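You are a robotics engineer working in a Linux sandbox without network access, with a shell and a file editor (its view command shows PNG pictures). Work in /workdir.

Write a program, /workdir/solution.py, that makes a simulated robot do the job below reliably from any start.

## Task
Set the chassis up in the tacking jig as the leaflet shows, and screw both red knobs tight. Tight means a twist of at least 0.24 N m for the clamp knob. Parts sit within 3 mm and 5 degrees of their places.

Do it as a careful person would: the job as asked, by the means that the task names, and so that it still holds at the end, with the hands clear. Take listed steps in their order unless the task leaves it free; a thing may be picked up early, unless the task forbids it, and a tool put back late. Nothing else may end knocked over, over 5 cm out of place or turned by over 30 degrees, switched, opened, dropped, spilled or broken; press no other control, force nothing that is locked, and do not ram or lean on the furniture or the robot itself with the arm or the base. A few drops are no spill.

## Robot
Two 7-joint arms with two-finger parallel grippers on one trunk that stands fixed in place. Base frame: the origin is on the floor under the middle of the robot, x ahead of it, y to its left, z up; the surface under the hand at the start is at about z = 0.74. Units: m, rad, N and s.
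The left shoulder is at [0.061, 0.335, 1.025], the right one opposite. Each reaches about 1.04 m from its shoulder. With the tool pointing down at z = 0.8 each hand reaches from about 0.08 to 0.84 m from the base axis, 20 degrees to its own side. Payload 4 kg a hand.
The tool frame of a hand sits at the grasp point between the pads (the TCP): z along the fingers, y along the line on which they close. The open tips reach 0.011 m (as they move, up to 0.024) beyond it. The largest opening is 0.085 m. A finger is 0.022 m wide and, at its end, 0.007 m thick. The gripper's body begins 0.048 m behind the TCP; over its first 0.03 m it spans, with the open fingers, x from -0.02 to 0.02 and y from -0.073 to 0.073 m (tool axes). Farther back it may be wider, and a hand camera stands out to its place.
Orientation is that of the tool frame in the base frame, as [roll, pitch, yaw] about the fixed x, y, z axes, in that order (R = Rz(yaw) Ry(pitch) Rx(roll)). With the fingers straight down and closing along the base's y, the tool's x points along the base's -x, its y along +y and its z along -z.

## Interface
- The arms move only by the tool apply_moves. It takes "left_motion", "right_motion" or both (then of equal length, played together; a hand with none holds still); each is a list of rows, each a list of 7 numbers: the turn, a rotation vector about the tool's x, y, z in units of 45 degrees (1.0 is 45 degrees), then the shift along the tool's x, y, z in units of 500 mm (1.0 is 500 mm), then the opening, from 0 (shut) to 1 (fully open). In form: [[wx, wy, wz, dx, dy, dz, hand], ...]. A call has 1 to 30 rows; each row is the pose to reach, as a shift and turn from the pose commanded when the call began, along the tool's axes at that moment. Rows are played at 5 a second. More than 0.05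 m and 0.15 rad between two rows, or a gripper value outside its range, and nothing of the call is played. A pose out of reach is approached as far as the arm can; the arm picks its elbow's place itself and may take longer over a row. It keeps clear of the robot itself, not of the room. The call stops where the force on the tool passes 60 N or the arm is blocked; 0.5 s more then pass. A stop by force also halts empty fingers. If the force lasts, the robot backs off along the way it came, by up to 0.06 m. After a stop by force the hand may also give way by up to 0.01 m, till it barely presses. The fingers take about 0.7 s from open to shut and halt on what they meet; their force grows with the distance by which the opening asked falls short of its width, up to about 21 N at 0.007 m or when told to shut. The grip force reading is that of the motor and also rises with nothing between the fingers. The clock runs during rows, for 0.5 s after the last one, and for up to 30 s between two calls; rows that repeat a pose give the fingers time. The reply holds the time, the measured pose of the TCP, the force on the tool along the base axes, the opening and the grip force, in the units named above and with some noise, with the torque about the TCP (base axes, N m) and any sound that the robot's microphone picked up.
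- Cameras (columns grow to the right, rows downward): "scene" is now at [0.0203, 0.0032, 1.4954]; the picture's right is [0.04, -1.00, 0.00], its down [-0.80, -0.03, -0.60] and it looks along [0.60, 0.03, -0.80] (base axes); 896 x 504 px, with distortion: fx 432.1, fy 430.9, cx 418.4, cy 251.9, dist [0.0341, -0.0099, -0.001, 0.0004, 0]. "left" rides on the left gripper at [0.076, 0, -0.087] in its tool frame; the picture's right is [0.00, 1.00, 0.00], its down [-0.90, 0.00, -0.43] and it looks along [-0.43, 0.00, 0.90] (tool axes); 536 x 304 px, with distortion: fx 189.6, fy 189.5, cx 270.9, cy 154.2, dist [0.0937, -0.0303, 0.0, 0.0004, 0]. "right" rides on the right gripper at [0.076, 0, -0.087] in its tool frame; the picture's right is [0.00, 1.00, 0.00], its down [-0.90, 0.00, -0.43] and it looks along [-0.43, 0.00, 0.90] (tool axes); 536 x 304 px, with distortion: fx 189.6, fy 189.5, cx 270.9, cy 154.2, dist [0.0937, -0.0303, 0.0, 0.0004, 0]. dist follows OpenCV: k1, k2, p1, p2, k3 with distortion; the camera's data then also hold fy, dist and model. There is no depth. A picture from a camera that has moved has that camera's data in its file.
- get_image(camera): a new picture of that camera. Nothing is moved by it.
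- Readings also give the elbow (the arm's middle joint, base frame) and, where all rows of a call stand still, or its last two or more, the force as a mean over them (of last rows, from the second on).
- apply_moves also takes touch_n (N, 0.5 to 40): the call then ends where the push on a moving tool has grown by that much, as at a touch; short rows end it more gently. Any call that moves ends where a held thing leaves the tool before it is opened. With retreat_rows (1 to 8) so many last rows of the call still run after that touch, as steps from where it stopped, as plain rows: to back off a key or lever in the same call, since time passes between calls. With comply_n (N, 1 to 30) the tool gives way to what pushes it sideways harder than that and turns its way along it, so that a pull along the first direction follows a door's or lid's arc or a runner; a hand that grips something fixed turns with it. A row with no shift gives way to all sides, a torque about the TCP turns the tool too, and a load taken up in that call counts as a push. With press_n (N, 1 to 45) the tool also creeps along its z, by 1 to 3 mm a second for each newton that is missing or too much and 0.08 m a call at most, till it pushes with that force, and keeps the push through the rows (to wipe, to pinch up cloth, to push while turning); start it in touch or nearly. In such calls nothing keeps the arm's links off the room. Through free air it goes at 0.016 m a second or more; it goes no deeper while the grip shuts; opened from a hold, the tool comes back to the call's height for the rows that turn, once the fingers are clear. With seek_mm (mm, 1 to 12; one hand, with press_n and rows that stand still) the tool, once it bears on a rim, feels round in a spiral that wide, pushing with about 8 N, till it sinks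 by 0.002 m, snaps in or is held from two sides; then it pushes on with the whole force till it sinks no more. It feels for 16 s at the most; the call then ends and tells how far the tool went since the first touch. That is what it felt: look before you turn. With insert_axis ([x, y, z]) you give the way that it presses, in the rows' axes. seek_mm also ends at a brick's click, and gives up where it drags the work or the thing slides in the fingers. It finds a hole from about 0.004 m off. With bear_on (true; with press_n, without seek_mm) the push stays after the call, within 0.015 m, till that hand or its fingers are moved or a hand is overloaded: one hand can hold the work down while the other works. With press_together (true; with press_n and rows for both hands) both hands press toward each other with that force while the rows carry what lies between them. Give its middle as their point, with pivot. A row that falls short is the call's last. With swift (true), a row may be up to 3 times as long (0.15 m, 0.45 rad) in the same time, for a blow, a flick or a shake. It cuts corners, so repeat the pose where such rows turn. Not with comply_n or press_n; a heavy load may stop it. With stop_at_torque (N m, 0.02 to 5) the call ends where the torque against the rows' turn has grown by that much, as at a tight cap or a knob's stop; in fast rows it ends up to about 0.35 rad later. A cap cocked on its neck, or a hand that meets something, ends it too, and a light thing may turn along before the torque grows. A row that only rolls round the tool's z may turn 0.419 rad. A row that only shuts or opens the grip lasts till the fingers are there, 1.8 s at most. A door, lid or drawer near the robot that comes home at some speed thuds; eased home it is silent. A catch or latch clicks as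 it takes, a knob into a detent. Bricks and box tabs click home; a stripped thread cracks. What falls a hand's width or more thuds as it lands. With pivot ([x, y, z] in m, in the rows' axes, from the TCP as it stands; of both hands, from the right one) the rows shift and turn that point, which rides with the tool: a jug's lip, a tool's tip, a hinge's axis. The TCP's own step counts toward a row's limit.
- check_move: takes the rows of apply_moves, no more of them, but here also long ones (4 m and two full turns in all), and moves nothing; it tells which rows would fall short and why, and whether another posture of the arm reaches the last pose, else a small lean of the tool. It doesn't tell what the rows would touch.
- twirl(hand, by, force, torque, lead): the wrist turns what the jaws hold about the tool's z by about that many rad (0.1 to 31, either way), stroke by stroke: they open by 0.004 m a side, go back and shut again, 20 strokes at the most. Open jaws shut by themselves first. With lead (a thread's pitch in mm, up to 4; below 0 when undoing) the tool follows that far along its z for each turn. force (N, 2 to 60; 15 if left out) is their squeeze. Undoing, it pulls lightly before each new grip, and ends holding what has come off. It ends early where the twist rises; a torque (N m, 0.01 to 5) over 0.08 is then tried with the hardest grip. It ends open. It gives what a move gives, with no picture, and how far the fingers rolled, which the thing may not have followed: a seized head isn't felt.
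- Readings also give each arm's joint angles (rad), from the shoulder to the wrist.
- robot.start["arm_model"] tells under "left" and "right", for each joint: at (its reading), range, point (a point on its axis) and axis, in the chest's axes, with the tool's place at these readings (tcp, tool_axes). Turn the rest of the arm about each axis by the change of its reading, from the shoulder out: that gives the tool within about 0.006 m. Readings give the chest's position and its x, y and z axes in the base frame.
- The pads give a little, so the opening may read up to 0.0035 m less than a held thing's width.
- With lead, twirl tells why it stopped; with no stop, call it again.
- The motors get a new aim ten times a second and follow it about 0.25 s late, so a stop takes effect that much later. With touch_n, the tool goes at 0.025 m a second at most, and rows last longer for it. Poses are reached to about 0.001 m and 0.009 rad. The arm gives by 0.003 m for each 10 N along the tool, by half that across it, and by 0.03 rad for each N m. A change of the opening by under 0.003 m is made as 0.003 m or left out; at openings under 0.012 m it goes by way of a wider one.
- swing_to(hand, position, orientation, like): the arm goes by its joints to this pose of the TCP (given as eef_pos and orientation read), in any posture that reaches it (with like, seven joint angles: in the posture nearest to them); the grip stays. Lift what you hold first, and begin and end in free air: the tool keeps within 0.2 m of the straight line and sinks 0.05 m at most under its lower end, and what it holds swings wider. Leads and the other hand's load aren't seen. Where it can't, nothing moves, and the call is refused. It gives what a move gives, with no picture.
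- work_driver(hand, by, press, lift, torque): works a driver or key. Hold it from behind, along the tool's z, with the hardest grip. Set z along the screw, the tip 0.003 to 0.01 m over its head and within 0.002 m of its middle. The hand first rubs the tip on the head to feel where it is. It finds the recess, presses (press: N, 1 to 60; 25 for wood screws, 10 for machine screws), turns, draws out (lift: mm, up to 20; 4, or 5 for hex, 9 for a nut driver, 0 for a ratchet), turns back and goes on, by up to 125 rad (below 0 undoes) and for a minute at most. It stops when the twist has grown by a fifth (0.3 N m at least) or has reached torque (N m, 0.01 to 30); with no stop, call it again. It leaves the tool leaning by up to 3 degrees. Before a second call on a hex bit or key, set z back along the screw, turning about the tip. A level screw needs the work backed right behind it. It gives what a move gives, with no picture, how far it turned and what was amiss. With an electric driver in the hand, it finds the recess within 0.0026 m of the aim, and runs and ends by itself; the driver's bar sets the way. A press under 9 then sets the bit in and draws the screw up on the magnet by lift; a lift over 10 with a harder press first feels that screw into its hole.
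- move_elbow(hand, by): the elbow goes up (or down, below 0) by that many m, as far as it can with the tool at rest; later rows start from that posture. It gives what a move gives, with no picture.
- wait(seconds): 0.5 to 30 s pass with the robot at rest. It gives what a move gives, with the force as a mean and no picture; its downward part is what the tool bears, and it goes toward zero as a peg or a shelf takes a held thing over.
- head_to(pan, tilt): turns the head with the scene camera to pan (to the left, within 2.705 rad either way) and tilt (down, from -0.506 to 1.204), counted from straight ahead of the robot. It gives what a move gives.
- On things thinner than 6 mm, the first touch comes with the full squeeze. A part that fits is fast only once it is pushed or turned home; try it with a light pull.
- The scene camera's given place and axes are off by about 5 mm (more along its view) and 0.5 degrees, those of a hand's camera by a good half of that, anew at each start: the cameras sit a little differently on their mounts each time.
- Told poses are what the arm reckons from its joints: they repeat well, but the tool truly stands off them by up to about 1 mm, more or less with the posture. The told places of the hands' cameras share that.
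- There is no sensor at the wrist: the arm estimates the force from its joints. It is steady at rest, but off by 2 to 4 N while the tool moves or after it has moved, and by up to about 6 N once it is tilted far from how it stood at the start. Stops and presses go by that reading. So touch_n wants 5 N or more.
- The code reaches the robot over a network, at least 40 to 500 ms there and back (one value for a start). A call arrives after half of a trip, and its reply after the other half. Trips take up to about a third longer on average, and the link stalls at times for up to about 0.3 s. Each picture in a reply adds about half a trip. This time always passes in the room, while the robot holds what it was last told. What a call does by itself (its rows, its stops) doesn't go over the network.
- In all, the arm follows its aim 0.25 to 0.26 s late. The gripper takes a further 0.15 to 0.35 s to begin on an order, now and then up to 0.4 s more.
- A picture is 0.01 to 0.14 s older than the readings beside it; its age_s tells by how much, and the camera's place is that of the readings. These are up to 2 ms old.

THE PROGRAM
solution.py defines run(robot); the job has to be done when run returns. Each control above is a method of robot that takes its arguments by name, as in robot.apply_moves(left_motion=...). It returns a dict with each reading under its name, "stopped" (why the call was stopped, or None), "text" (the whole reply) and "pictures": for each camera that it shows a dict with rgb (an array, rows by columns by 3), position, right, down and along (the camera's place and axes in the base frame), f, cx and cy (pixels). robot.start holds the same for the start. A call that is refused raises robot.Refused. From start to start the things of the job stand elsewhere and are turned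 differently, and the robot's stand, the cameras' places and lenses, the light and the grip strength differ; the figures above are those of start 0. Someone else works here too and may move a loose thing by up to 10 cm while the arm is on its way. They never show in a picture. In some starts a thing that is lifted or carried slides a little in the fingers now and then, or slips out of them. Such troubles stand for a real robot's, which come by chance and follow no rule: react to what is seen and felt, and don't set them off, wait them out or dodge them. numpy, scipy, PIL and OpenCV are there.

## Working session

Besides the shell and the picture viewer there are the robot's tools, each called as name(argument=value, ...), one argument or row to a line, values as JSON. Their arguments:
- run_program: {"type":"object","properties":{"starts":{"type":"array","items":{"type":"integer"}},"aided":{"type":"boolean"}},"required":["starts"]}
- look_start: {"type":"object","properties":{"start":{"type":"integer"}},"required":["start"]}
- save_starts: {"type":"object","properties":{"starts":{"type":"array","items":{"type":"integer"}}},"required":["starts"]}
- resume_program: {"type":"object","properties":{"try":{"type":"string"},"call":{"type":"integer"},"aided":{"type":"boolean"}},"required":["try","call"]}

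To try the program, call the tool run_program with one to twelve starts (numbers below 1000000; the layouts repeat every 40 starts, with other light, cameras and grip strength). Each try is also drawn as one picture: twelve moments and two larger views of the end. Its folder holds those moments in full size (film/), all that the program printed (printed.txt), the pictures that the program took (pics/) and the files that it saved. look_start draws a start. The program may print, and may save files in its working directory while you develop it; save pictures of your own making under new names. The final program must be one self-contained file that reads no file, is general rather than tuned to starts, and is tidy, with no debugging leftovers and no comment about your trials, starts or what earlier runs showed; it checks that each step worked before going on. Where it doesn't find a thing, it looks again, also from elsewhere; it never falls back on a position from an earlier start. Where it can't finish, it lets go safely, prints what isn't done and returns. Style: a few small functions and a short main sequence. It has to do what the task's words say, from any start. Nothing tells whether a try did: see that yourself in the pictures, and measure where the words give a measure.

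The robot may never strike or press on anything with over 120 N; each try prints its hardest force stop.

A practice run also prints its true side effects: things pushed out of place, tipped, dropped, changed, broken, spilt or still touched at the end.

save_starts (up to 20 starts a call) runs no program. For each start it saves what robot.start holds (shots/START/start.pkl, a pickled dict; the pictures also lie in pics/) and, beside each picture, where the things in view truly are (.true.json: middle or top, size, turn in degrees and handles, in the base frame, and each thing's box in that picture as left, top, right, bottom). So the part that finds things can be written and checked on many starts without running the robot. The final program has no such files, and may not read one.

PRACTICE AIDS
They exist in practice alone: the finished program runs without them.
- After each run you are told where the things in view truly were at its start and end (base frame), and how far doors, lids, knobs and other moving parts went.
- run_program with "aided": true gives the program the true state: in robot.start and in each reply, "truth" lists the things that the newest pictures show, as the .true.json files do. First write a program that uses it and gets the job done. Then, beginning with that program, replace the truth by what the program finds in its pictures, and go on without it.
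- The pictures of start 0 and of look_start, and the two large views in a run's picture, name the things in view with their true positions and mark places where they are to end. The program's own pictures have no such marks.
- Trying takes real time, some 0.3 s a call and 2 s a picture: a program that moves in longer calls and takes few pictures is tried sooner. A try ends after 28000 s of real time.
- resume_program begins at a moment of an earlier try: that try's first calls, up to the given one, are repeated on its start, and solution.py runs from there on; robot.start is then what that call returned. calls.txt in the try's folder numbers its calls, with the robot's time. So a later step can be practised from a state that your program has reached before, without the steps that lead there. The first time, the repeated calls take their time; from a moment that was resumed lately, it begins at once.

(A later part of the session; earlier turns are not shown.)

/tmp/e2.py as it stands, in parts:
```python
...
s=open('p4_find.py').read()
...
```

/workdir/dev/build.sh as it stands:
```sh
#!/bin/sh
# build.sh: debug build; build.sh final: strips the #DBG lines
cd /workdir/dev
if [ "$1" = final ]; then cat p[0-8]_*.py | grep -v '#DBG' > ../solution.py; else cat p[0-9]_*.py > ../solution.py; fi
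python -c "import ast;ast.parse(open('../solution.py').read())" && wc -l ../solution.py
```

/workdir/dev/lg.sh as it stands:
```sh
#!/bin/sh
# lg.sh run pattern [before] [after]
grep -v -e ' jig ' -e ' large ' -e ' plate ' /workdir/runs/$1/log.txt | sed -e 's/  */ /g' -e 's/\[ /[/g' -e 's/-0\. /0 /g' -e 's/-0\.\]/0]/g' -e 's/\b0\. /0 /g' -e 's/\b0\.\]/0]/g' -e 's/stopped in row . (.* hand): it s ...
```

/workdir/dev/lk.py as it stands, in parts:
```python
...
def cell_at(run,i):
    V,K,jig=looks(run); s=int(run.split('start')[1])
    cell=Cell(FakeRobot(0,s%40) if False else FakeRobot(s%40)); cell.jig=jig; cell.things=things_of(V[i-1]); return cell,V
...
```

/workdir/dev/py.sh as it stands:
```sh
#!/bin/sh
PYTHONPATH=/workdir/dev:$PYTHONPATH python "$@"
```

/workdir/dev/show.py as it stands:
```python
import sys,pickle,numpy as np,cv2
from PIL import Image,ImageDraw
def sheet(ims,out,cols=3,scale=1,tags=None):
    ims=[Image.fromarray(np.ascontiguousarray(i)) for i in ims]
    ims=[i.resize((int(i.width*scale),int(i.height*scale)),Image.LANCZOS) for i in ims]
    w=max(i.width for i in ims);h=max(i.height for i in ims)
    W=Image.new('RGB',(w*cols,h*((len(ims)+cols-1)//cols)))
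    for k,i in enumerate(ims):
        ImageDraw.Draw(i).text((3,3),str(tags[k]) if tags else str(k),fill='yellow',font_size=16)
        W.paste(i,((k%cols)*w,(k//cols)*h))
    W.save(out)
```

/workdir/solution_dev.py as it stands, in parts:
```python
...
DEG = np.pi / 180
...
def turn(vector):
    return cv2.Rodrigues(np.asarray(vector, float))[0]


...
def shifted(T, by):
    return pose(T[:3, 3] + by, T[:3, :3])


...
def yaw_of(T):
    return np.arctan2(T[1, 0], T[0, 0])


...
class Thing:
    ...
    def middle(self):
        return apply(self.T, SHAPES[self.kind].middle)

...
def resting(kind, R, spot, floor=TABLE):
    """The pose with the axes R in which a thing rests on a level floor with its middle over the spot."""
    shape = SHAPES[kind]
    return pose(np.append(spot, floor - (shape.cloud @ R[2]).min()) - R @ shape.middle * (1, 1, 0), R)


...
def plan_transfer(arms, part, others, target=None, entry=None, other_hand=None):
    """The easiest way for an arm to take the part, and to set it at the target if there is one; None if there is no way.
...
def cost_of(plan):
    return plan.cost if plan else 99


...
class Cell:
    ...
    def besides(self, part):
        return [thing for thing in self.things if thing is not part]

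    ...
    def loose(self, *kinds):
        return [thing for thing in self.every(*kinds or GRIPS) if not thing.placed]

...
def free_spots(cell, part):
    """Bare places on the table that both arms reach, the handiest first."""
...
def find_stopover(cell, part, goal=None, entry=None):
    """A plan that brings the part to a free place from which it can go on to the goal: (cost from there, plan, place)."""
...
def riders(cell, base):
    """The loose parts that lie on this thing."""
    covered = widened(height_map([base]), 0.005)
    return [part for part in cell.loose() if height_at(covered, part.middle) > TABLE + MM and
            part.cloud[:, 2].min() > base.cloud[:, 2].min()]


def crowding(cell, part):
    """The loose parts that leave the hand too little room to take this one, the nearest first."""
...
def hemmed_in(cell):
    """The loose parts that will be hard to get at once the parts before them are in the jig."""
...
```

run_program(
  starts=[10,15,18,24,25,26],
  aided=true,
)

```text
start 10: the program ran to its end; ended at 1241 s after 505 calls; force stops 0; side effects: none; picture: runs/019_start10/film.png
truly, at the start (base frame, m): chassis channel middle [0.513, 0.224, 0.76], turned 92.0 degrees; spine plate middle [0.789, 0.344, 0.767], turned -79.0 degrees; vented end wall middle [0.696, 0.384, 0.767], turned 11.0 degrees; arched divider middle [0.71, 0.31, 0.767], turned 11.0 degrees; arched divider middle [0.717, 0.272, 0.767], turned 11.0 degrees; vented end wall middle [0.703, 0.347, 0.767], turned 11.0 degrees; copper backing bar middle [0.483, -0.062, 0.746], turned -102.0 degrees; locating pin middle [0.532, 0.067, 0.762], turned 97.0 degrees; weld boss middle [0.648, 0.071, 0.765], turned 44.0 degrees; heel post middle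 [0.92, -0.355, 0.775], turned 3.0 degrees; clamp strap middle [0.516, -0.296, 0.745], turned -147.0 degrees; thick washer middle [0.749, -0.326, 0.768], turned -90.0 degrees; copper backing bar middle [0.537, -0.173, 0.746], turned -132.0 degrees; locating pin middle [0.564, -0.442, 0.762], turned 145.0 degrees; weld boss middle [0.648, -0.041, 0.768], turned 120.0 degrees; heel post middle [0.608, -0.488, 0.775], turned 148.0 degrees
truly, at the end (base frame, m): chassis channel middle [0.67, 0.0, 0.788], turned 90.0 degrees; spine plate middle [0.789, 0.344, 0.767], turned -79.0 degrees; vented end wall middle [0.696, 0.384, 0.767], turned 11.0 degrees; arched divider middle [0.71, 0.31, 0.767], turned 11.0 degrees; arched divider middle [0.717, 0.272, 0.767], turned 11.0 degrees; vented end wall middle [0.677, 0.19, 0.759], turned 8.0 degrees; copper backing bar middle [0.67, 0.072, 0.762], turned -90.0 degrees; locating pin middle [0.646, 0.048, 0.77], turned 37.0 degrees; weld boss middle [0.647, 0.048, 0.778], turned 150.0 degrees; heel post middle [0.92, -0.355, 0.775], turned 3.0 degrees; clamp strap middle [0.516, -0.296, 0.745], turned -147.0 degrees; thick washer middle [0.749, -0.326, 0.768], turned -90.0 degrees; copper backing bar middle [0.67, -0.072, 0.762], turned -90.0 degrees; locating pin middle [0.694, -0.048, 0.77], turned -109.0 degrees; weld boss middle [0.694, -0.048, 0.778], turned 76.0 degrees; heel post middle [0.608, -0.488, 0.775], turned 148.0 degrees
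Looking again: the wall slipped out of the fingers
Looking again: a part is out of reach or has too little room around it
Looking again: a part is out of reach or has too little room around it
Looking again: a part is out of reach or has too little room around it
Looking again: a part is out of reach or has too little room around it
Looking again: a part is out of reach or has too little room around it
Not in place: wall, wall, divider, divider, spine, post, post, strap, strap, washer, washer, knob, knob
placed 7 jig [670.59   0.4 ]

start 15: the program ran to its end; ended at 914 s after 375 calls; force stops 0; side effects: none; picture: runs/019_start15/film.png
truly, at the start (base frame, m): chassis channel middle [0.368, 0.248, 0.76], turned -31.0 degrees; spine plate middle [0.718, 0.344, 0.767], turned -93.0 degrees; vented end wall middle [0.637, 0.405, 0.767], turned -3.0 degrees; arched divider middle [0.633, 0.329, 0.767], turned -3.0 degrees; arched divider middle [0.631, 0.291, 0.767], turned -3.0 degrees; vented end wall middle [0.635, 0.367, 0.767], turned -3.0 degrees; copper backing bar middle [0.547, -0.225, 0.746], turned 124.0 degrees; locating pin middle [0.568, -0.415, 0.762], turned 66.0 degrees; weld boss middle [0.763, -0.318, 0.766], turned 105.0 degrees; heel post middle [0.581, -0.461, 0.775], turned 129.0 degrees; clamp strap middle [0.54, -0.343, 0.745], turned 38.0 degrees; thick washer middle [0.678, -0.252, 0.768], turned -84.0 degrees; copper backing bar middle [0.438, -0.026, 0.746], turned -7.0 degrees; locating pin middle [0.382, -0.415, 0.762], turned 112.0 degrees; weld boss middle [0.468, -0.227, 0.748], turned -98.0 degrees; heel post middle [0.716, -0.406, 0.775], turned -129.0 degrees
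truly, at the end (base frame, m): chassis channel middle [0.494, 0.138, 0.772], turned -70.0 degrees; spine plate middle [0.718, 0.344, 0.767], turned -93.0 degrees; vented end wall middle [0.637, 0.405, 0.767], turned -3.0 degrees; arched divider middle [0.633, 0.329, 0.767], turned -3.0 degrees; arched divider middle [0.631, 0.291, 0.767], turned -3.0 degrees; vented end wall middle [0.635, 0.367, 0.767], turned -3.0 degrees; copper backing bar middle [0.62, -0.022, 0.762], turned 90.0 degrees; locating pin middle [0.596, 0.098, 0.77], turned -171.0 degrees; weld boss middle [0.763, -0.318, 0.766], turned 105.0 degrees; heel post middle [0.581, -0.461, 0.775], turned 129.0 degrees; clamp strap middle [0.54, -0.343, 0.745], turned 38.0 degrees; thick washer middle [0.678, -0.252, 0.768], turned -84.0 degrees; copper backing bar middle [0.62, 0.122, 0.762], turned 90.0 degrees; locating pin middle [0.644, 0.002, 0.77], turned -143.0 degrees; weld boss middle [0.468, -0.227, 0.748], turned -98.0 degrees; heel post middle [0.716, -0.406, 0.775], turned -129.0 degrees
Looking again: the channel slipped out of the fingers
Looking again: the channel is no longer where it was
Looking again: the channel is no longer where it was
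Looking again: the channel is no longer where it was
Looking again: the channel is no longer where it was
Looking again: the channel is no longer where it was
Not in place: channel, boss, boss, wall, wall, divider, divider, spine, post, post, strap, strap, washer, washer, knob, knob
placed 4 jig [620.44  48.72]

start 18: the program ran to its end; ended at 1167 s after 406 calls; force stops 0; side effects: none; picture: runs/019_start18/film.png
truly, at the start (base frame, m): chassis channel middle [0.397, 0.1, 0.76], turned -141.0 degrees; spine plate middle [0.792, 0.286, 0.767], turned -83.0 degrees; vented end wall middle [0.702, 0.333, 0.767], turned 7.0 degrees; arched divider middle [0.711, 0.257, 0.767], turned 7.0 degrees; arched divider middle [0.715, 0.22, 0.767], turned 7.0 degrees; vented end wall middle [0.706, 0.295, 0.767], turned 7.0 degrees; copper backing bar middle [0.388, -0.141, 0.746], turned 79.0 degrees; locating pin middle [0.493, -0.456, 0.762], turned -149.0 degrees; weld boss middle [0.483, -0.249, 0.748], turned 78.0 degrees; heel post middle [0.481, -0.136, 0.775], turned -20.0 degrees; clamp strap middle [0.373, -0.341, 0.745], turned 118.0 degrees; thick washer middle [0.699, -0.376, 0.768], turned -90.0 degrees; copper backing bar middle [0.757, -0.169, 0.746], turned -16.0 degrees; locating pin middle [0.678, -0.238, 0.767], turned 154.0 degrees; weld boss middle [0.558, -0.296, 0.748], turned -166.0 degrees; heel post middle [0.439, -0.192, 0.775], turned -10.0 degrees
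truly, at the end (base frame, m): chassis channel middle [0.397, 0.1, 0.76], turned -141.0 degrees; spine plate middle [0.792, 0.286, 0.767], turned -83.0 degrees; vented end wall middle [0.702, 0.333, 0.767], turned 7.0 degrees; arched divider middle [0.711, 0.257, 0.767], turned 7.0 degrees; arched divider middle [0.715, 0.22, 0.767], turned 7.0 degrees; vented end wall middle [0.706, 0.295, 0.767], turned 7.0 degrees; copper backing bar middle [0.388, -0.141, 0.746], turned 79.0 degrees; locating pin middle [0.493, -0.456, 0.762], turned -149.0 degrees; weld boss middle [0.483, -0.249, 0.748], turned 78.0 degrees; heel post middle [0.481, -0.136, 0.775], turned -20.0 degrees; clamp strap middle [0.373, -0.341, 0.745], turned 118.0 degrees; thick washer middle [0.699, -0.376, 0.768], turned -90.0 degrees; copper backing bar middle [0.779, -0.204, 0.758], turned 90.0 degrees; locating pin middle [0.678, -0.238, 0.767], turned 154.0 degrees; weld boss middle [0.558, -0.296, 0.748], turned -166.0 degrees; heel post middle [0.439, -0.192, 0.775], turned -10.0 degrees
Looking again: the bar slipped out of the fingers
Looking again: a part is out of reach or has too little room around it
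Looking again: a part is out of reach or has too little room around it
Looking again: a part is out of reach or has too little room around it
Looking again: a part is out of reach or has too little room around it
Looking again: a part is out of reach or has too little room around it
Not in place: bar, bar, pin, pin, channel, boss, boss, wall, wall, divider, divider, spine, post, post, strap, strap, washer, washer, knob, knob
placed 0 jig [619.52 -49.73]

start 24: the program ran to its end; ended at 2402 s after 1007 calls; force stops 0; side effects: none; picture: runs/019_start24/film.png
truly, at the start (base frame, m): chassis channel middle [0.415, 0.072, 0.76], turned 23.0 degrees; spine plate middle [0.838, 0.335, 0.767], turned -93.0 degrees; vented end wall middle [0.757, 0.396, 0.767], turned -3.0 degrees; arched divider middle [0.753, 0.32, 0.767], turned -3.0 degrees; arched divider middle [0.751, 0.282, 0.767], turned -3.0 degrees; vented end wall middle [0.755, 0.358, 0.767], turned -3.0 degrees; copper backing bar middle [0.694, -0.47, 0.746], turned -81.0 degrees; locating pin middle [0.701, -0.217, 0.767], turned -162.0 degrees; weld boss middle [0.582, 0.064, 0.748], turned 89.0 degrees; heel post middle [0.799, -0.184, 0.775], turned -60.0 degrees; clamp strap middle [0.571, -0.244, 0.745], turned 72.0 degrees; thick washer middle [0.719, -0.348, 0.768], turned -98.0 degrees; copper backing bar middle [0.491, -0.056, 0.746], turned -110.0 degrees; locating pin middle [0.636, -0.389, 0.762], turned -178.0 degrees; weld boss middle [0.544, -0.337, 0.748], turned -154.0 degrees; heel post middle [1.016, -0.308, 0.775], turned 38.0 degrees
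truly, at the end (base frame, m): chassis channel middle [0.669, 0.0, 0.788], turned 90.0 degrees; spine plate middle [0.67, 0.0, 0.789], turned 90.0 degrees; vented end wall middle [0.67, -0.072, 0.789], turned 0.0 degrees; arched divider middle [0.67, -0.024, 0.789], turned 0.0 degrees; arched divider middle [0.67, 0.024, 0.789], turned 0.0 degrees; vented end wall middle [0.67, 0.072, 0.789], turned 0.0 degrees; copper backing bar middle [0.67, -0.072, 0.762], turned -90.0 degrees; locating pin middle [0.646, 0.048, 0.77], turned -76.0 degrees; weld boss middle [0.646, 0.048, 0.778], turned 89.0 degrees; heel post middle [0.67, 0.134, 0.783], turned 14.0 degrees; clamp strap middle [0.671, 0.105, 0.813], turned 90.0 degrees; thick washer middle [0.636, -0.123, 0.762], turned -101.0 degrees; copper backing bar middle [0.67, 0.072, 0.762], turned -90.0 degrees; locating pin middle [0.694, -0.048, 0.77], turned -76.0 degrees; weld boss middle [0.693, -0.048, 0.778], turned -139.0 degrees; heel post middle [0.67, -0.134, 0.783], turned -14.0 degrees
Looking again: the divider slipped out of the fingers
Looking again: the strap slipped out of the fingers
Looking again: the washer slipped out of the fingers
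Looking again: the fingers did not get hold of the washer
Looking again: the fingers did not get hold of the washer
Looking again: the fingers did not get hold of the washer
Looking again: the fingers did not get hold of the washer
Looking again: the fingers did not get hold of the washer
Not in place: washer, washer, knob, knob
placed 16 jig [670.39  -0.54]

start 25: the program ran to its end; ended at 1393 s after 590 calls; force stops 0; side effects: none; picture: runs/019_start25/film.png
truly, at the start (base frame, m): chassis channel middle [0.391, 0.395, 0.76], turned -96.0 degrees; spine plate middle [0.754, 0.379, 0.767], turned -94.0 degrees; vented end wall middle [0.673, 0.442, 0.767], turned -4.0 degrees; arched divider middle [0.669, 0.366, 0.767], turned -4.0 degrees; arched divider middle [0.666, 0.328, 0.767], turned -4.0 degrees; vented end wall middle [0.671, 0.404, 0.767], turned -4.0 degrees; copper backing bar middle [0.569, -0.244, 0.746], turned -166.0 degrees; locating pin middle [0.898, -0.188, 0.762], turned -167.0 degrees; weld boss middle [0.475, -0.333, 0.76], turned -6.0 degrees; heel post middle [0.813, -0.199, 0.775], turned -160.0 degrees; clamp strap middle [0.48, 0.013, 0.745], turned -168.0 degrees; thick washer middle [0.699, -0.226, 0.768], turned -90.0 degrees; copper backing bar middle [0.447, -0.346, 0.746], turned -73.0 degrees; locating pin middle [0.577, -0.109, 0.762], turned 167.0 degrees; weld boss middle [0.656, -0.023, 0.768], turned -179.0 degrees; heel post middle [0.633, -0.171, 0.749], turned -88.0 degrees
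truly, at the end (base frame, m): chassis channel middle [0.62, 0.101, 0.788], turned 90.0 degrees; spine plate middle [0.754, 0.379, 0.767], turned -94.0 degrees; vented end wall middle [0.673, 0.442, 0.767], turned -4.0 degrees; arched divider middle [0.669, 0.366, 0.767], turned -4.0 degrees; arched divider middle [0.666, 0.328, 0.767], turned -4.0 degrees; vented end wall middle [0.671, 0.404, 0.767], turned -4.0 degrees; copper backing bar middle [0.62, 0.172, 0.762], turned -90.0 degrees; weld boss middle [0.495, -0.048, 0.748], turned 21.0 degrees; heel post middle [0.813, -0.199, 0.775], turned -160.0 degrees; clamp strap middle [0.48, 0.013, 0.745], turned -168.0 degrees; thick washer middle [0.699, -0.226, 0.768], turned -90.0 degrees; copper backing bar middle [0.62, 0.028, 0.762], turned -90.0 degrees; weld boss middle [0.374, -0.043, 0.748], turned 166.0 degrees; heel post middle [0.633, -0.171, 0.749], turned -88.0 degrees; clamp strap middle [0.459, -0.106, 0.745], turned 135.0 degrees; thick washer middle [0.699, -0.278, 0.768], turned -90.0 degrees
Looking again: the channel slipped out of the fingers
Looking again: the channel is no longer where it was
Looking again: no channel was found
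Looking again: the channel is no longer where it was
Looking again: no channel was found
Looking again: no channel was found
Not in place: channel, boss, boss, wall, wall, divider, divider, spine, post, post, strap, strap, washer, washer, knob, knob
placed 4 jig [619.59  99.97]

start 26: the program ran to its end; ended at 1282 s after 464 calls; force stops 0; side effects: none; picture: runs/019_start26/film.png
truly, at the start (base frame, m): chassis channel middle [0.537, 0.27, 0.76], turned -80.0 degrees; spine plate middle [0.812, 0.266, 0.767], turned -94.0 degrees; vented end wall middle [0.732, 0.329, 0.767], turned -4.0 degrees; arched divider middle [0.727, 0.253, 0.767], turned -4.0 degrees; arched divider middle [0.724, 0.215, 0.767], turned -4.0 degrees; vented end wall middle [0.73, 0.291, 0.767], turned -4.0 degrees; copper backing bar middle [0.473, -0.021, 0.746], turned -150.0 degrees; locating pin middle [0.79, -0.16, 0.762], turned 91.0 degrees; weld boss middle [0.576, 0.022, 0.764], turned -173.0 degrees; heel post middle [0.479, -0.171, 0.775], turned 109.0 degrees; clamp strap middle [0.358, -0.092, 0.745], turned -101.0 degrees; thick washer middle [0.699, -0.376, 0.768], turned -90.0 degrees; copper backing bar middle [0.547, -0.332, 0.746], turned -103.0 degrees; locating pin middle [0.719, -0.533, 0.762], turned -70.0 degrees; weld boss middle [0.479, -0.128, 0.748], turned 120.0 degrees; heel post middle [0.812, -0.412, 0.775], turned 113.0 degrees
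truly, at the end (base frame, m): chassis channel middle [0.636, -0.029, 0.818], turned -97.0 degrees; spine plate middle [0.812, 0.266, 0.767], turned -94.0 degrees; vented end wall middle [0.732, 0.329, 0.767], turned -4.0 degrees; arched divider middle [0.727, 0.253, 0.767], turned -4.0 degrees; arched divider middle [0.724, 0.215, 0.767], turned -4.0 degrees; vented end wall middle [0.73, 0.291, 0.767], turned -4.0 degrees; copper backing bar middle [0.62, 0.021, 0.762], turned -90.0 degrees; locating pin middle [0.596, -0.002, 0.77], turned 166.0 degrees; weld boss middle [0.381, 0.009, 0.748], turned 154.0 degrees; heel post middle [0.479, -0.171, 0.775], turned 109.0 degrees; clamp strap middle [0.358, -0.092, 0.745], turned -101.0 degrees; thick washer middle [0.699, -0.376, 0.768], turned -90.0 degrees; copper backing bar middle [0.62, -0.122, 0.762], turned -90.0 degrees; locating pin middle [0.644, -0.098, 0.77], turned 35.0 degrees; weld boss middle [0.479, -0.128, 0.748], turned 120.0 degrees; heel post middle [0.812, -0.412, 0.775], turned 113.0 degrees
Looking again: the channel slipped out of the fingers
Looking again: the channel is no longer where it was
Looking again: the channel is no longer where it was
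Looking again: no channel was found
Looking again: no channel was found
Looking again: the channel is no longer where it was
Not in place: channel, boss, boss, wall, wall, divider, divider, spine, post, post, strap, strap, washer, washer, knob, knob
placed 4 jig [620.13 -50.54]
```

```bash
cd /workdir/dev; ./build.sh; W=210 ./lg.sh 019_start24 'DROP' 1 22 | grep -v small | head -120
```

```text
1811 ../solution.py
[76] gap 0.0019 [3.1 2.2 2.1]
[76] DROP wall lift [718.53 358.7 767.98]
[77] hold 0.77 [0 0.08 0 ][0 0 -0.3] 0.0019 TRUE [0.7 0.6 -19.9] t0
[77] channel [-0.36 -0.53 0.68] 0.4029
[78] hold 0.73 [0 0.13 0 ][0 0 0.4] 0.0019 TRUE [1.4 0.9 -20.3] t1
[78] channel [-0.33 -0.45 0.88] 0.3951
[78] lower [-3.1 -0.27 23.47] [0.12 0.18 -0.25] [-0.9 3.5 3.2] True
[78] seek [-3.97 -0.14 20.93] [5.3 1.3 1.4] SANK
[78] seek [-3.32 -0.44 18.51] [4.2 -0.2 10.1] None
[78] redrive left [-2.2 1.7 -7.99] [0.25 0.78 -0.4 1.53 0.81 0.63 -1.08]
[78] redrive right [-1.62 -1.39 0.46] [-0.59 0.47 -0.88 2.03 -0.52 0.71 0.18]
[80] INSPECT 0.96 [1.87 1.37 -10.96][0 -9.5 0.2] TRUE [-0.4 -0.4 0.1] t40
[81] hold 0.88 [-0.06 -0.12 0 ][0 0 -0.4] 0.0019 TRUE [0.2 0.2 -1.4] t1
[81] channel [0.4 0.96 0.82] -0.3483
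[82] hold 0.92 [0 0.1 0 ][0 0 -0.1] 0.0019 TRUE [-0.8 0.8 -0.6] t1
[82] channel [0.44 0.9 0.75] -0.3127
[82] lower [0.27 -0.43 0.21] [0.12 0.1 0.1 ] [1.3 2.3 5.6] False
[82] PRESS wall [-0.21 -0.64] TRUE [-0.2 1.5 44.1] t1
[82] redrive left [-1.8 -0.74 -0.58] [-0.19 0.58 -0.21 1.78 0.2 0.39 -0.08]
[84] again wall 0.95 [0.35 0.25 0 ] tilt 0 2 TRUE [1.2 0.6 0 ] t0
[84] PLAN wall left 3.02 lean [22.5 22.5] head -1 [-8. 0 19.] swing 0 from [0.72 0.4 0.77] to [0.67 -0.07 0.77] seat 715.9
[84] down [-0.26 0.15 -0.33] None
[84] gap 0.0019 [2.5 2.4 2.8]
[85] hold 0.81 [-0.02 -0.24 0 ][0 0 0.1] 0.0019 TRUE [1. 0 -0.3] t0
--
[92] gap 0.0019 [0.4 0.2 1.9]
[92] DROP divider mid.7 [594.93 136.3 862.13]
[92] TROUBLE the divider slipped out of the fingers 897.4 870.1
[112] ASKEW divider 0.9 [594.41 124.57 760.39] [0.36 0.93 -0.01] trace [595.15 136.32 759.9 ] TRUE [-0.4 0.4 0.6] t90
[114] again divider 0.9 [-0.36 -0.23 0.25] tilt 90 2 TRUE [0 0.7 0.4] t90
[114] PLAN divider left 2.21 lean [20.85 0 ] head 7 [41. 1. 19.] swing 0 from [0.59 0.12 0.76] to [0.45 0 0.89] stop 1037.9
[114] down [0.44 -0.13 -7.47] None
[114] gap 0.0381 [3.1 2.3 2.8]
[115] hold 0.88 [-0.38 0.17 0.16][-0.4 0.1 -0.4] 0.0376 TRUE [-0.1 1.2 0.2] t40
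[117] again divider 0.8 [0.31 1.1 -0.73] tilt 40 2 TRUE [-0.4 0.1 0.9] t40
[117] PLAN divider right 1.0 lean [5.95 7.5 ] head -5 [0 0 10.] swing 0 from [0.45 -0.01 0.91] to [0.67 0.02 0.77] seat 1059.8
[117] down [0.4 -0.24 -0.22] None
[117] gap 0.0019 [0.9 1.7 1. ]
[118] hold 0.88 [-0.04 -0.57 0 ][0 0 -0.1] 0.0019 TRUE [-0.3 0 0.4] t0
[118] channel [-0.95 0.65 0.06] -0.1927
[119] hold 0.96 [0.01 -0.04 0 ][0 0 0] 0.0019 TRUE [-0.5 -0.6 1.2] t0
[119] channel [-1.01 0.69 -0.05] -0.1914
[119] lower [0.75 -0.01 -0.76] [0.07 -0.09 -0.17] [-0.9 -1.2 2.5] False
[119] redrive right [-0.4 0 -6.96] [0.4 1.12 -0.52 0.72 0.47 1.38 0.83]
[119] redrive right [-0.2 -0.4 -6.17] [0.36 1.13 -0.5 0.7 0.49 1.22 0.89]
--
[143] gap 0.0248 [-1.3 1.3 0.2]
[143] DROP strap mid.7 [555.25 26.8 850.76]
[143] TROUBLE the strap slipped out of the fingers 1233.4 1396.2
[161] again strap 0.91 [-0.1 -0.09 -0.05] tilt 0 2 TRUE [0 0.3 0 ] t180
[161] PLAN strap left 7.82 lean [30. 30.] head -78 [32. 0 6.5] swing 0 from [0.57 0.02 0.75] to [0.46 0 0.74] stop 1504.9
[161] down [0 -0.11 0.25] None
[161] gap 0.0248 [4.3 2.2 4.4]
[161] lower [-0.39 -0.56 0.29] [-0.06 0.1 -0.26] [1.4 1.6 3.1] True
[163] again strap 0.9 [0 -0.41 0.09] tilt 0 2 TRUE [-1. 0.4 -0.1] t180
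[163] PLAN strap left 0.29 lean [0 0] head -90 [0 0 1.5] swing 0 from [0.46 0 0.75] to [0.67 0.1 0.81] seat 1533.5
[163] down [0.22 0.23 -0.38] None
[163] gap 0.0248 [2.4 1.3 3.5]
[164] hold 0.82 [-0.06 -0.06 0 ][0 0 -0.2] 0.0248 TRUE [-1.2 0.2 -0.3] t180
[165] hold 0.83 [-0.03 0 0 ][0 0 0] 0.0248 TRUE [-0.9 0.7 -0.3] t180
[165] lower [0.22 0.62 0.03] [0.08 0 0 ] [0.9 -0.2 5.2] False
[167] SEAT strap 0.9 [1.25 0.32 0.25][-0.1 -0.1 0 ] | 0.9 [1.27 0.32 0.23][-0.1 -0.4 0 ] TRUE [0.8 0.5 0.1] t180
[169] again strap 0.91 [-1.11 0.43 -1.37] tilt 0 2 TRUE [265.7 296.6 68.3] t180
[169] PLAN strap right 0.36 lean [0 0] head 44 [0 0 1.5] swing 0 from [0.41 -0.19 0.74] to [0.67 -0.11 0.81] seat 1580.4
[169] down [0.11 0.12 0.29] None
[169] gap 0.0248 [-1. -0.3 2.2]
[170] hold 0.77 [-0.12 -0.34 0 ][0 0 -0.2] 0.0248 TRUE [-0.8 210.2 -62. ] t180
--
[175] gap 0.0227 [-0.6 -0.7 -0.9]
[175] DROP washer mid.5 [634.48 -122.24 849.94]
[175] TROUBLE the washer slipped out of the fingers 1571.9 1641.1
[193] close washer 0.56 [0.71 -0.4 0.77] 0;
[195] again washer 0.68 [-0.03 0.47 -0.29] tilt 0 2 TRUE [-0.2 0.3 0.2] t0
[195] PLAN washer right 1.47 lean [15. 15.] head 15 [-7.73 -2.07 11.5 ] swing 0 from [0.64 -0.12 0.76] to [0.67 0.1 0.82] seat 1738.1
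[195] down [-0.08 0.07 0.04] None
[195] gap 0.0 [-0.2 0.4 -1.1]
[195] TROUBLE the fingers did not get hold of the washer 1677.2 1747.9
[213] close washer 0.53 [0.71 -0.4 0.77] 0;
[217] close washer 0.44 [0.64 -0.12 0.76] 0;
[219] again washer 0.64 [-0.13 0.34 -0.08] tilt 0 2 TRUE [-0.2 -0.1 0.1] t0
[219] PLAN washer right 1.47 lean [15. 15.] head 15 [-7.73 -2.07 11.5 ] swing 0 from [0.64 -0.12 0.76] to [0.67 0.1 0.82] seat 1857.2
[219] down [0 -0.15 0.21] None
[219] gap 0.0 [0.6 -1. 0.8]
[219] TROUBLE the fingers did not get hold of the washer 1785.4 1866.7
[237] close washer 0.51 [0.71 -0.4 0.77] 0;
```

```bash
cd /workdir/dev; for s in 10 18 15 25 26; do echo == $s; grep -E 'DROP|ASKEW|TROUBLE|large channel|again (channel|wall|bar)|small bar|close bar|END' /workdir/runs/019_start$s/log.txt | sed -e 's/  */ /g' | cut -c1-200 | head -22; done
```

```text
== 10
[26] large channel 0.65 [0.51 0.22] 92
[26] small bar 0.86 [ 0.54 -0.17 0.75] 0; 0.85 [ 0.48 -0.06 0.75] 0; 0.32 [ 0.53 -0.15 0.75] 0;
[42] again bar 0.88 [ 2.52 -1.58 -1.02] tilt 0 2 TRUE [-1.8 0.3 0.3] t0
[46] again bar 0.88 [ 1.4 -2.25 -0.06] tilt 0 2 TRUE [-1.2 -0.1 -0.2] t0
[62] again channel 0.92 [-2.58 -0.76 0.76] tilt 0 2 TRUE [ 1.2 0.6 -0.8] t0
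[80] again wall 0.92 [-0.03 -0.04 0.26] tilt 0 2 TRUE [-0.9 -0.1 -0.3] t0
[80] DROP wall mid.5 [684.45 190.78 874.43]
[80] TROUBLE the wall slipped out of the fingers 599.8 576.4
[104] ASKEW wall 0.74 [699.18 136.65 757.25] [-0.02 0.99 -0.13] trace [684.3 190.7 740. ] TRUE [-22.2 53.3 1.8] t0
[104] TROUBLE a part is out of reach or has too little room around it 708.6 695.2
[124] ASKEW wall 0.83 [661.76 136.12 757.25] [-0. 0.99 0.1 ] trace [699.18 136.65 760.17] TRUE [15.2 53.9 1.7] t0
[124] TROUBLE a part is out of reach or has too little room around it 832.3 818.9
[144] ASKEW wall 0.59 [665.45 136.15 757.52] [-0.05 0.99 0.15] trace [661.76 136.12 760.17] TRUE [11.6 53.9 1.5] t0
[144] TROUBLE a part is out of reach or has too little room around it 956.2 942.9
[164] ASKEW wall 0.74 [661.69 136.26 757.13] [-0.02 0.99 0.11] trace [665.45 136.15 760.17] TRUE [15.3 53.7 1.9] t0
[164] TROUBLE a part is out of reach or has too little room around it 1079.7 1066.3
[184] ASKEW wall 0.77 [661.66 136.3 757. ] [0.01 0.99 0.11] trace [661.69 136.26 760.17] TRUE [15.3 53.7 2. ] t0
[184] TROUBLE a part is out of reach or has too little room around it 1204.2 1190.8
[184] END 1695 cpu 587
== 18
[26] large channel 0.58 [0.4 0.1] 40
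[26] small bar 0.78 [ 0.39 -0.14 0.74] 0; 0.75 [ 0.76 -0.17 0.75] 0; 0.34 [0.72 0.23 0.76] 8;
[42] again bar 0.87 [-0.28 1.12 -2.78] tilt 0 2 TRUE [ 0.8 -0.3 -0.2] t0
[42] TROUBLE the bar slipped out of the fingers 232.9 263.7
[58] large channel 0.59 [0.4 0.1] 40
[62] small bar 0.80 [ 0.39 -0.14 0.75] 0; 0.49 [ 0.77 -0.2 0.75] 0;
[64] close bar 0.80 [ 0.39 -0.14 0.75] 0; 0.79 [ 0.78 -0.2 0.75] 90;
[72] TROUBLE a part is out of reach or has too little room around it 421.5 427.3
[88] large channel 0.61 [0.4 0.1] 40
[88] small bar 0.80 [ 0.39 -0.14 0.75] 0; 0.64 [ 0.78 -0.2 0.76] 84; 0.39 [0.78 0.29 0.78] 83;
[100] TROUBLE a part is out of reach or has too little room around it 488.4 605.2
[116] large channel 0.59 [0.4 0.1] 40
[116] small bar 0.78 [ 0.39 -0.14 0.75] 0; 0.65 [ 0.78 -0.2 0.76] 88; 0.37 [0.78 0.29 0.79] 82;
[124] TROUBLE a part is out of reach or has too little room around it 759.1 765.7
[140] large channel 0.6 [0.4 0.1] 40
[144] small bar 0.80 [ 0.39 -0.14 0.75] 0; 0.47 [ 0.78 -0.2 0.75] 0;
[146] close bar 0.80 [ 0.78 -0.2 0.75] 90; 0.80 [ 0.39 -0.14 0.75] 0;
[154] TROUBLE a part is out of reach or has too little room around it 830.4 955.9
[170] large channel 0.61 [0.4 0.1] 39
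[170] small bar 0.79 [ 0.39 -0.14 0.74] 0; 0.62 [ 0.78 -0.2 0.76] 87; 0.44 [0.79 0.3 0.76] 0;
[182] TROUBLE a part is out of reach or has too little room around it 1017.4 1131.8
[182] END 1952 cpu 932
== 15
[26] large channel 0.52 [0.37 0.25] 149
[26] small bar 0.82 [ 0.55 -0.23 0.75] 0; 0.81 [ 0.44 -0.03 0.75] 0; 0.35 [0.63 0.29 0.77] 100;
[28] again bar 0.9 [-0.24 -0.64 -1.37] tilt 0 2 TRUE [0. 1.6 0.8] t0
[32] again bar 0.84 [ 0.14 -0.78 0.36] tilt 0 2 TRUE [-0.3 1.4 -0.2] t0
[48] again channel 0.92 [-0.11 -0.19 -0.17] tilt 0 2 TRUE [0.2 2. 0.2] t0
[48] DROP channel mid.5 [512.98 139.19 868.43]
[48] TROUBLE the channel slipped out of the fingers 426.3 400.8
[64] large channel 0.46 [0.49 0.14] 110
[66] again channel 0.36 [0.63 0.04 0.04] tilt 0 2 TRUE [ 3.6 2.8 12. ] t9
[66] TROUBLE the channel is no longer where it was 520.3 510.7
[82] large channel 0.44 [0.49 0.13] 109
[84] again channel 0.37 [0.07 1.1 0.03] tilt 0 2 TRUE [ 3.8 2.3 12. ] t9
[84] TROUBLE the channel is no longer where it was 617.1 607.6
[100] large channel 0.45 [0.49 0.14] 109
[102] again channel 0.34 [ 0.51 -0.47 0.07] tilt 0 2 TRUE [ 3.6 2.7 11.9] t9
[102] TROUBLE the channel is no longer where it was 714.5 705.0
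[118] large channel 0.46 [0.49 0.14] 111
[120] again channel 0.37 [0.85 0.46 0.19] tilt 0 2 TRUE [ 3.7 2. 11.8] t9
[120] TROUBLE the channel is no longer where it was 811.0 801.3
[136] large channel 0.45 [0.49 0.13] 109
[138] again channel 0.32 [0.05 0.65 0.07] tilt 0 2 TRUE [ 3.7 2.5 11.9] t9
[138] TROUBLE the channel is no longer where it was 907.7 898.2
== 25
[26] large channel 0.57 [0.39 0.4 ] 85
[26] small bar 0.86 [ 0.57 -0.24 0.74] 0; 0.81 [ 0.45 -0.35 0.75] 0; 0.41 [0.66 0.33 0.76] 23;
[40] again bar 0.9 [-0.36 0.5 1.05] tilt 0 2 TRUE [ 1.2 -0.4 0.5] t0
[46] again bar 0.87 [-0.6 -0.3 0.09] tilt 0 2 TRUE [1.1 0.1 0.9] t0
[64] again channel 0.88 [-0.05 -0.08 -0.01] tilt 0 2 TRUE [ 0.7 -0.4 0. ] t0
[65] DROP channel high [619.56 99.72 821.53]
[65] TROUBLE the channel slipped out of the fingers 574.4 507.1
[81] large channel 0.34 [0.74 0. ] 89
[89] again channel 0.23 [3.14 0.19 0.03] tilt 0 2 TRUE [-124. 99.7 28. ] t0
[89] TROUBLE the channel is no longer where it was 696.8 688.2
[105] large channel 0.33 [ 0.75 -0.01] 90
[111] ASKEW channel 0.42 [745.6 43. 767.2] [0. 0.13 0.99] trace [740.81 1.09 740. ] TRUE [-125.6 58. 20.8] t0
[127] large channel 0.31 [ 0.75 -0.01] 90
[127] TROUBLE no channel was found 859.5 883.3
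[143] large channel 0.34 [0.74 0. ] 89
[147] again channel 0.23 [ 3.16 1.01 -0.03] tilt 0 2 TRUE [-123.7 99. 28. ] t0
[147] TROUBLE the channel is no longer where it was 995.1 986.5
[163] large channel 0.33 [ 0.75 -0.01] 90
[169] ASKEW channel 0.43 [745.51 43.1 766.63] [0. 0.12 0.99] trace [740.55 1.02 740. ] TRUE [-125.5 57.9 21.4] t0
[185] large channel 0.3 [ 0.75 -0.01] 90
[185] TROUBLE no channel was found 1158.7 1182.8
[201] large channel 0.33 [0.74 0. ] 89
== 26
[26] large channel 0.64 [0.54 0.27] 100
[26] small bar 0.89 [ 0.47 -0.02 0.75] 0; 0.87 [ 0.55 -0.33 0.75] 0; 0.31 [0.8 0.25 0.79] 0;
[32] again bar 0.91 [-0.64 -0.23 0.06] tilt 0 2 TRUE [ 0.3 0.3 -0.2] t0
[36] again bar 0.9 [-0.08 -0.09 0.52] tilt 0 2 TRUE [-0.6 0.3 -0.1] t0
[52] again channel 0.89 [-0.15 0.26 0.28] tilt 0 2 TRUE [-0.3 0.6 -0.3] t0
[52] DROP channel mid.8 [611.35 -14.94 870.22]
[52] TROUBLE the channel slipped out of the fingers 509.9 478.7
[68] large channel 0.34 [ 0.75 -0.02] 90
[70] again channel 0.22 [-1.1 -1.24 -0.03] tilt 0 2 TRUE [-108.7 -12.7 58. ] t30
[70] TROUBLE the channel is no longer where it was 542.7 611.0
[86] large channel 0.34 [ 0.76 -0.16] 86
[88] again channel 0.27 [ 2.53 -1.12 -0.03] tilt 0 2 TRUE [-123. 127.7 58. ] t30
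[88] TROUBLE the channel is no longer where it was 650.6 719.0
[104] large channel 0.31 [ 0.76 -0.01] 91
[110] ASKEW channel 0.45 [ 748.75 -107.51 769.07] [-0.11 0.19 0.98] trace [ 756.45 -155.56 740. ] TRUE [-112.7 78.5 48.9] t30
[126] large channel 0.32 [ 0.75 -0.02] 88
[126] TROUBLE no channel was found 915.1 943.4
[142] large channel 0.33 [ 0.76 -0.15] 86
[146] ASKEW channel 0.44 [ 748.03 -102.61 770.85] [0. 0.21 0.98] trace [ 756.45 -155.56 740. ] TRUE [-112. 73.6 47.2] t30
[162] large channel 0.32 [ 0.76 -0.01] 90
[162] TROUBLE no channel was found 1132.3 1160.1
[178] large channel 0.33 [ 0.75 -0.02] 90
```

```bash
cd /workdir/dev; for r in /workdir/runs/01[6-9]_*; do grep -H -B3 'slipped' $r/log.txt | grep -E 'slipped|DROP' | sed -e 's/.*runs.//' | cut -c1-150; done; grep -n -B3 -A3 -i 'left the\|slip' /workdir/runs/019_start18/calls.txt | cut -c1-250 | head -20; sed -n 1,5p /workdir/runs/019_start18/calls.txt | cut -c1-200
```

```text
016_start2/log.txt:[28] TROUBLE the bar slipped out of the fingers 101.4 179.3
016_start2/log.txt:[79] TROUBLE the pin slipped out of the fingers 536.8 430.3
016_start7/log.txt:[47] TROUBLE the bar slipped out of the fingers 102.3 319.5
016_start9/log.txt:[188] TROUBLE the washer slipped out of the fingers 1097.0 1183.3
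018_start2/log.txt:[34] TROUBLE the bar slipped out of the fingers 283.9 197.3
018_start2/log.txt:[102] TROUBLE the spine slipped out of the fingers 864.7 649.0
018_start22/log.txt:[114] TROUBLE the strap slipped out of the fingers 1199.3 1173.7
018_start22/log.txt:[236] TROUBLE the knob slipped out of the fingers 2270.7 2238.5
018_start22/log.txt:[292] TROUBLE the knob slipped out of the fingers 2456.9 2538.2
019_start10/log.txt-[80] DROP wall mid.5 [684.45 190.78 874.43]
019_start10/log.txt:[80] TROUBLE the wall slipped out of the fingers 599.8 576.4
019_start15/log.txt-[48] DROP channel mid.5 [512.98 139.19 868.43]
019_start15/log.txt:[48] TROUBLE the channel slipped out of the fingers 426.3 400.8
019_start18/log.txt:[42] TROUBLE the bar slipped out of the fingers 232.9 263.7
019_start24/log.txt-[92] DROP divider mid.7 [594.93 136.3  862.13]
019_start24/log.txt:[92] TROUBLE the divider slipped out of the fingers 897.4 870.1
019_start24/log.txt-[143] DROP strap mid.7 [555.25  26.8  850.76]
019_start24/log.txt:[143] TROUBLE the strap slipped out of the fingers 1233.4 1396.2
019_start24/log.txt-[175] DROP washer mid.5 [ 634.48 -122.24  849.94]
019_start24/log.txt:[175] TROUBLE the washer slipped out of the fingers 1571.9 1641.1
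019_start25/log.txt-[65] DROP channel high [619.56  99.72 821.53]
019_start25/log.txt:[65] TROUBLE the channel slipped out of the fingers 574.4 507.1
019_start26/log.txt-[52] DROP channel mid.8 [611.35 -14.94 870.22]
019_start26/log.txt:[52] TROUBLE the channel slipped out of the fingers 509.9 478.7
1 6.8 s swing_to
2 13.6 s swing_to
3 15.2 s apply_moves
4 16.9 s apply_moves
5 17.0 s get_imagegrep: /workdir/runs/017_start0/log.txt: No such file or directory
```

```bash
cd /workdir/dev; W=200 ./lg.sh 019_start18 'slipped' 6 16; ./py.sh lk.py 019_start18 raw 41 42 63 64
```

```text
[38] swing left [-3.06 -0.98 -1.56 1.53 -0.98 1.6 1.52]
[40] close pin 0.65 [0.68 -0.24 0.77] 3; 0.56 [0.49 -0.46 0.76] 0; 0.43 [0.7 -0.43 0.79] 0;
[42] again bar 0.87 [-0.28 1.12 -2.78] tilt 0 2 TRUE [0.8 -0.3 -0.2] t0
[42] PLAN bar right 1.38 lean [7.5 7.5] head 74 [-24. 0 6.5] swing 0 from [0.76 -0.17 0.75] to [0.62 0.02 0.76] seat 250.1
[42] down [-0.18 0.36 0.77] None
[42] gap 0.0158 [-0.2 0.1 0.3]
[42] TROUBLE the bar slipped out of the fingers 232.9 263.7
[58] small washer 0.63 [0.7 -0.43 0.77] 0; 0.57 [0.7 -0.38 0.77] 0;
[62] close washer 0.56 [0.7 -0.38 0.77] 0; 0.56 [0.7 -0.43 0.77] 0;
[62] small bar 0.80 [0.39 -0.14 0.75] 0; 0.49 [0.77 -0.2 0.75] 0;
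[64] close bar 0.80 [0.39 -0.14 0.75] 0; 0.79 [0.78 -0.2 0.75] 90;
[64] small strap 0.82 [0.61 -0.24 0.74] 0; 0.79 [0.37 -0.34 0.75] 0; 0.31 [1. -0.56 0.75] 90;
[64] small knob 0.89 [0.5 -0.31 0.75] 0; 0.68 [0.87 -0.39 0.75] 0;
[64] small boss 0.66 [0.56 -0.3 0.75] 0; 0.66 [0.48 -0.25 0.75] 0;
[64] small post 0.68 [0.48 -0.14 0.77] 0; 0.63 [0.44 -0.19 0.77] 0; 0.40 [0.75 -0.23 0.75] 90;
[64] small pin 0.64 [0.49 -0.46 0.76] 0; 0.41 [0.68 -0.24 0.76] 0; 0.37 [0.42 0.19 0.76] 6;
[72] close pin 0.64 [0.68 -0.24 0.77] 5; 0.55 [0.49 -0.46 0.76] 0; 0.43 [0.7 -0.43 0.79] 0;
[72] TROUBLE a part is out of reach or has too little room around it 421.5 427.3
[88] small washer 0.69 [0.7 -0.43 0.77] 0; 0.64 [0.7 -0.38 0.77] 0;
[88] small bar 0.80 [0.39 -0.14 0.75] 0; 0.64 [0.78 -0.2 0.76] 84; 0.39 [0.78 0.29 0.78] 83;
[88] small strap 0.90 [0.37 -0.34 0.74] 0; 0.82 [0.61 -0.24 0.74] 0; 0.53 [0.96 -0.54 0.84] 0;
[88] small knob 0.88 [0.5 -0.31 0.75] 0; 0.86 [0.87 -0.39 0.75] 0;
[88] small boss 0.75 [0.56 -0.3 0.75] 0; 0.67 [0.48 -0.25 0.75] 0;
```

View /workdir/v/a.png

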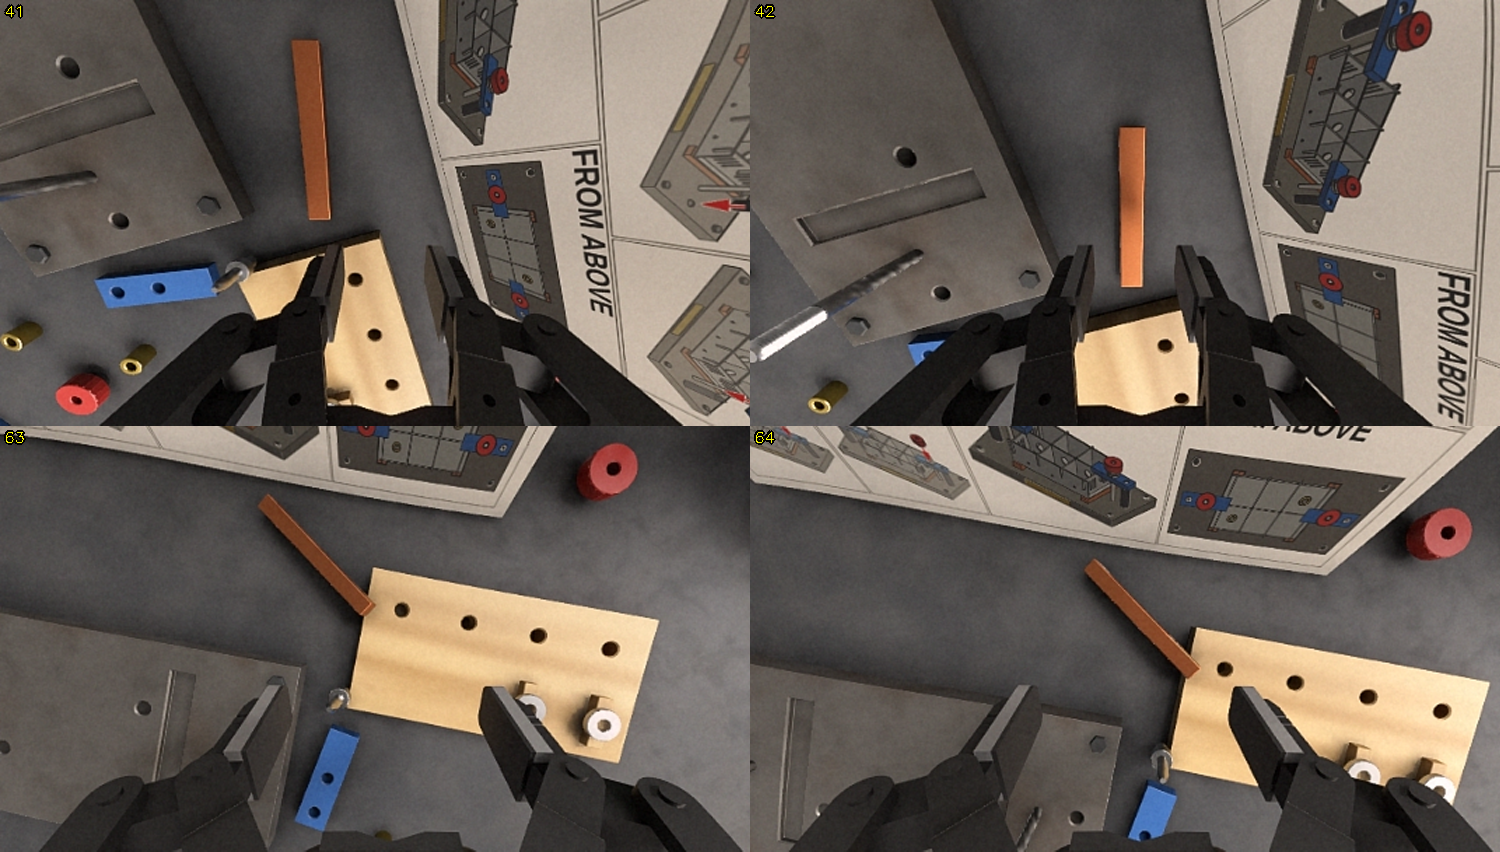

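```bash
cd /workdir/dev; cat > t26.py <<'EOF'
from lk import *
import h
h.log=print
for i in (73,101):
    cell,V=cell_at('019_start18',i)
    for p in cell.loose('bar'): print(p.middle,p.T[2,:3],yaw_of(p.T)/DEG,p.on_side, 'pick', cost_of(plan_transfer(cell.arms,p,cell.besides(p))), 'riders',[r.kind for r in riders(cell,p)])
    print([ (t.kind,t.middle) for t in hemmed_in(cell)])
    print('jig riders',[r.kind for r in riders(cell,cell.things[0])])
    p=max(cell.loose('bar'),key=lambda p:p.middle[0]); t0=time.time(); s=find_stopover(cell,p); print(s and s[0],time.time()-t0)
    print([t.kind for t in crowding(cell,p)])
EOF
./py.sh t26.py
```

```text
[ 0.39  -0.141  0.745] [-0. -0.  1.] 169.31246474578884 False pick 0.17718495540675944 riders []
[ 0.778 -0.203  0.748] [0. 1. 0.] 55.0713422790474 True pick 0.20965647475066024 riders []
[]
jig riders []
None 47.0340793132782
[]
[ 0.387 -0.141  0.745] [ 0. -0.  1.] 169.3761194969316 False pick 0.22920186131172643 riders []
[ 0.778 -0.204  0.758] [-0.171  0.979  0.11 ] 54.77055620219231 True pick 0.09304540646165309 riders []
[]
jig riders []
None 89.05037117004395
[]
```

```bash
cd /workdir/dev; cat > t26.py <<'EOF'
from lk import *
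import h
h.log=print
cell,V=cell_at('019_start18',101)
p=max(cell.loose('bar'),key=lambda p:p.middle[0]); others=cell.besides(p)
spot=next(free_spots(cell,p)); print(spot)
for kind in ('bar','strap'):
  p.kind=kind
  for tilt in (40,45,50,58):
    for up in (0,0.004,0.008):
        out=[]
        for yaw in (0,45,90,135):
            stop=shifted(resting(kind,turn(yaw*DEG*Z)@turn(tilt*DEG*X),spot),Z*up)
            t0=time.time(); pl=plan_transfer(cell.arms,p,others,stop); out.append(f'{cost_of(pl):.1f} ({time.time()-t0:.1f}s)')
        print(kind,tilt,up,*out,flush=True)
EOF
timeout 550 ./py.sh t26.py
```

```text
[ 0.452 -0.039]
bar 40 0 99.0 (6.7s) 99.0 (6.7s) 99.0 (6.4s) 99.0 (4.1s)
bar 40 0.004 4.0 (4.8s) 99.0 (16.7s) 3.0 (3.1s) 99.0 (11.1s)
bar 40 0.008 2.9 (3.5s) 6.9 (16.9s) 2.0 (0.8s) 2.5 (2.2s)
bar 45 0 99.0 (7.5s) 99.0 (7.5s) 99.0 (6.3s) 99.0 (6.4s)
bar 45 0.004 2.8 (2.9s) 4.0 (4.7s) 2.5 (1.6s) 2.5 (1.8s)
bar 45 0.008 2.0 (1.4s) 2.8 (4.0s) 1.6 (0.5s) 1.6 (0.5s)
bar 50 0 3.2 (2.7s) 7.8 (8.3s) 3.0 (2.0s) 3.0 (2.6s)
bar 50 0.004 2.0 (1.2s) 2.8 (3.6s) 1.9 (0.8s) 1.9 (1.0s)
bar 50 0.008 1.4 (0.6s) 2.6 (4.1s) 1.3 (0.4s) 1.3 (0.4s)
bar 58 0 2.0 (0.9s) 3.2 (3.1s) 1.9 (0.7s) 2.0 (0.7s)
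bar 58 0.004 1.4 (0.7s) 2.2 (2.7s) 1.3 (0.5s) 1.4 (0.6s)
bar 58 0.008 1.0 (0.3s) 1.8 (2.7s) 0.9 (0.2s) 0.9 (0.2s)
strap 40 0 99.0 (2.3s) 99.0 (2.3s) 2.8 (0.2s) 99.0 (1.5s)
strap 40 0.004 99.0 (2.9s) 3.9 (1.3s) 2.2 (0.2s) 2.9 (0.6s)
strap 40 0.008 7.5 (3.0s) 3.0 (0.9s) 1.8 (0.1s) 2.1 (0.2s)
strap 45 0 99.0 (2.3s) 3.2 (0.7s) 2.4 (0.2s) 2.4 (0.3s)
strap 45 0.004 7.3 (2.9s) 2.8 (0.8s) 1.8 (0.1s) 1.8 (0.2s)
strap 45 0.008 6.8 (2.9s) 2.6 (0.7s) 1.4 (0.1s) 1.4 (0.1s)
strap 50 0 6.7 (1.9s) 3.0 (0.7s) 1.8 (0.2s) 1.8 (0.2s)
strap 50 0.004 3.4 (1.2s) 2.4 (0.7s) 1.5 (0.2s) 1.5 (0.2s)
strap 50 0.008 2.8 (1.1s) 2.2 (0.6s) 1.2 (0.1s) 1.2 (0.1s)
strap 58 0 1.9 (0.3s) 2.4 (0.6s) 1.3 (0.1s) 1.4 (0.2s)
strap 58 0.004 1.3 (0.2s) 2.1 (0.7s) 1.0 (0.1s) 1.1 (0.1s)
strap 58 0.008 1.2 (0.2s) 1.6 (0.4s) 0.9 (0.1s) 0.9 (0.1s)
```

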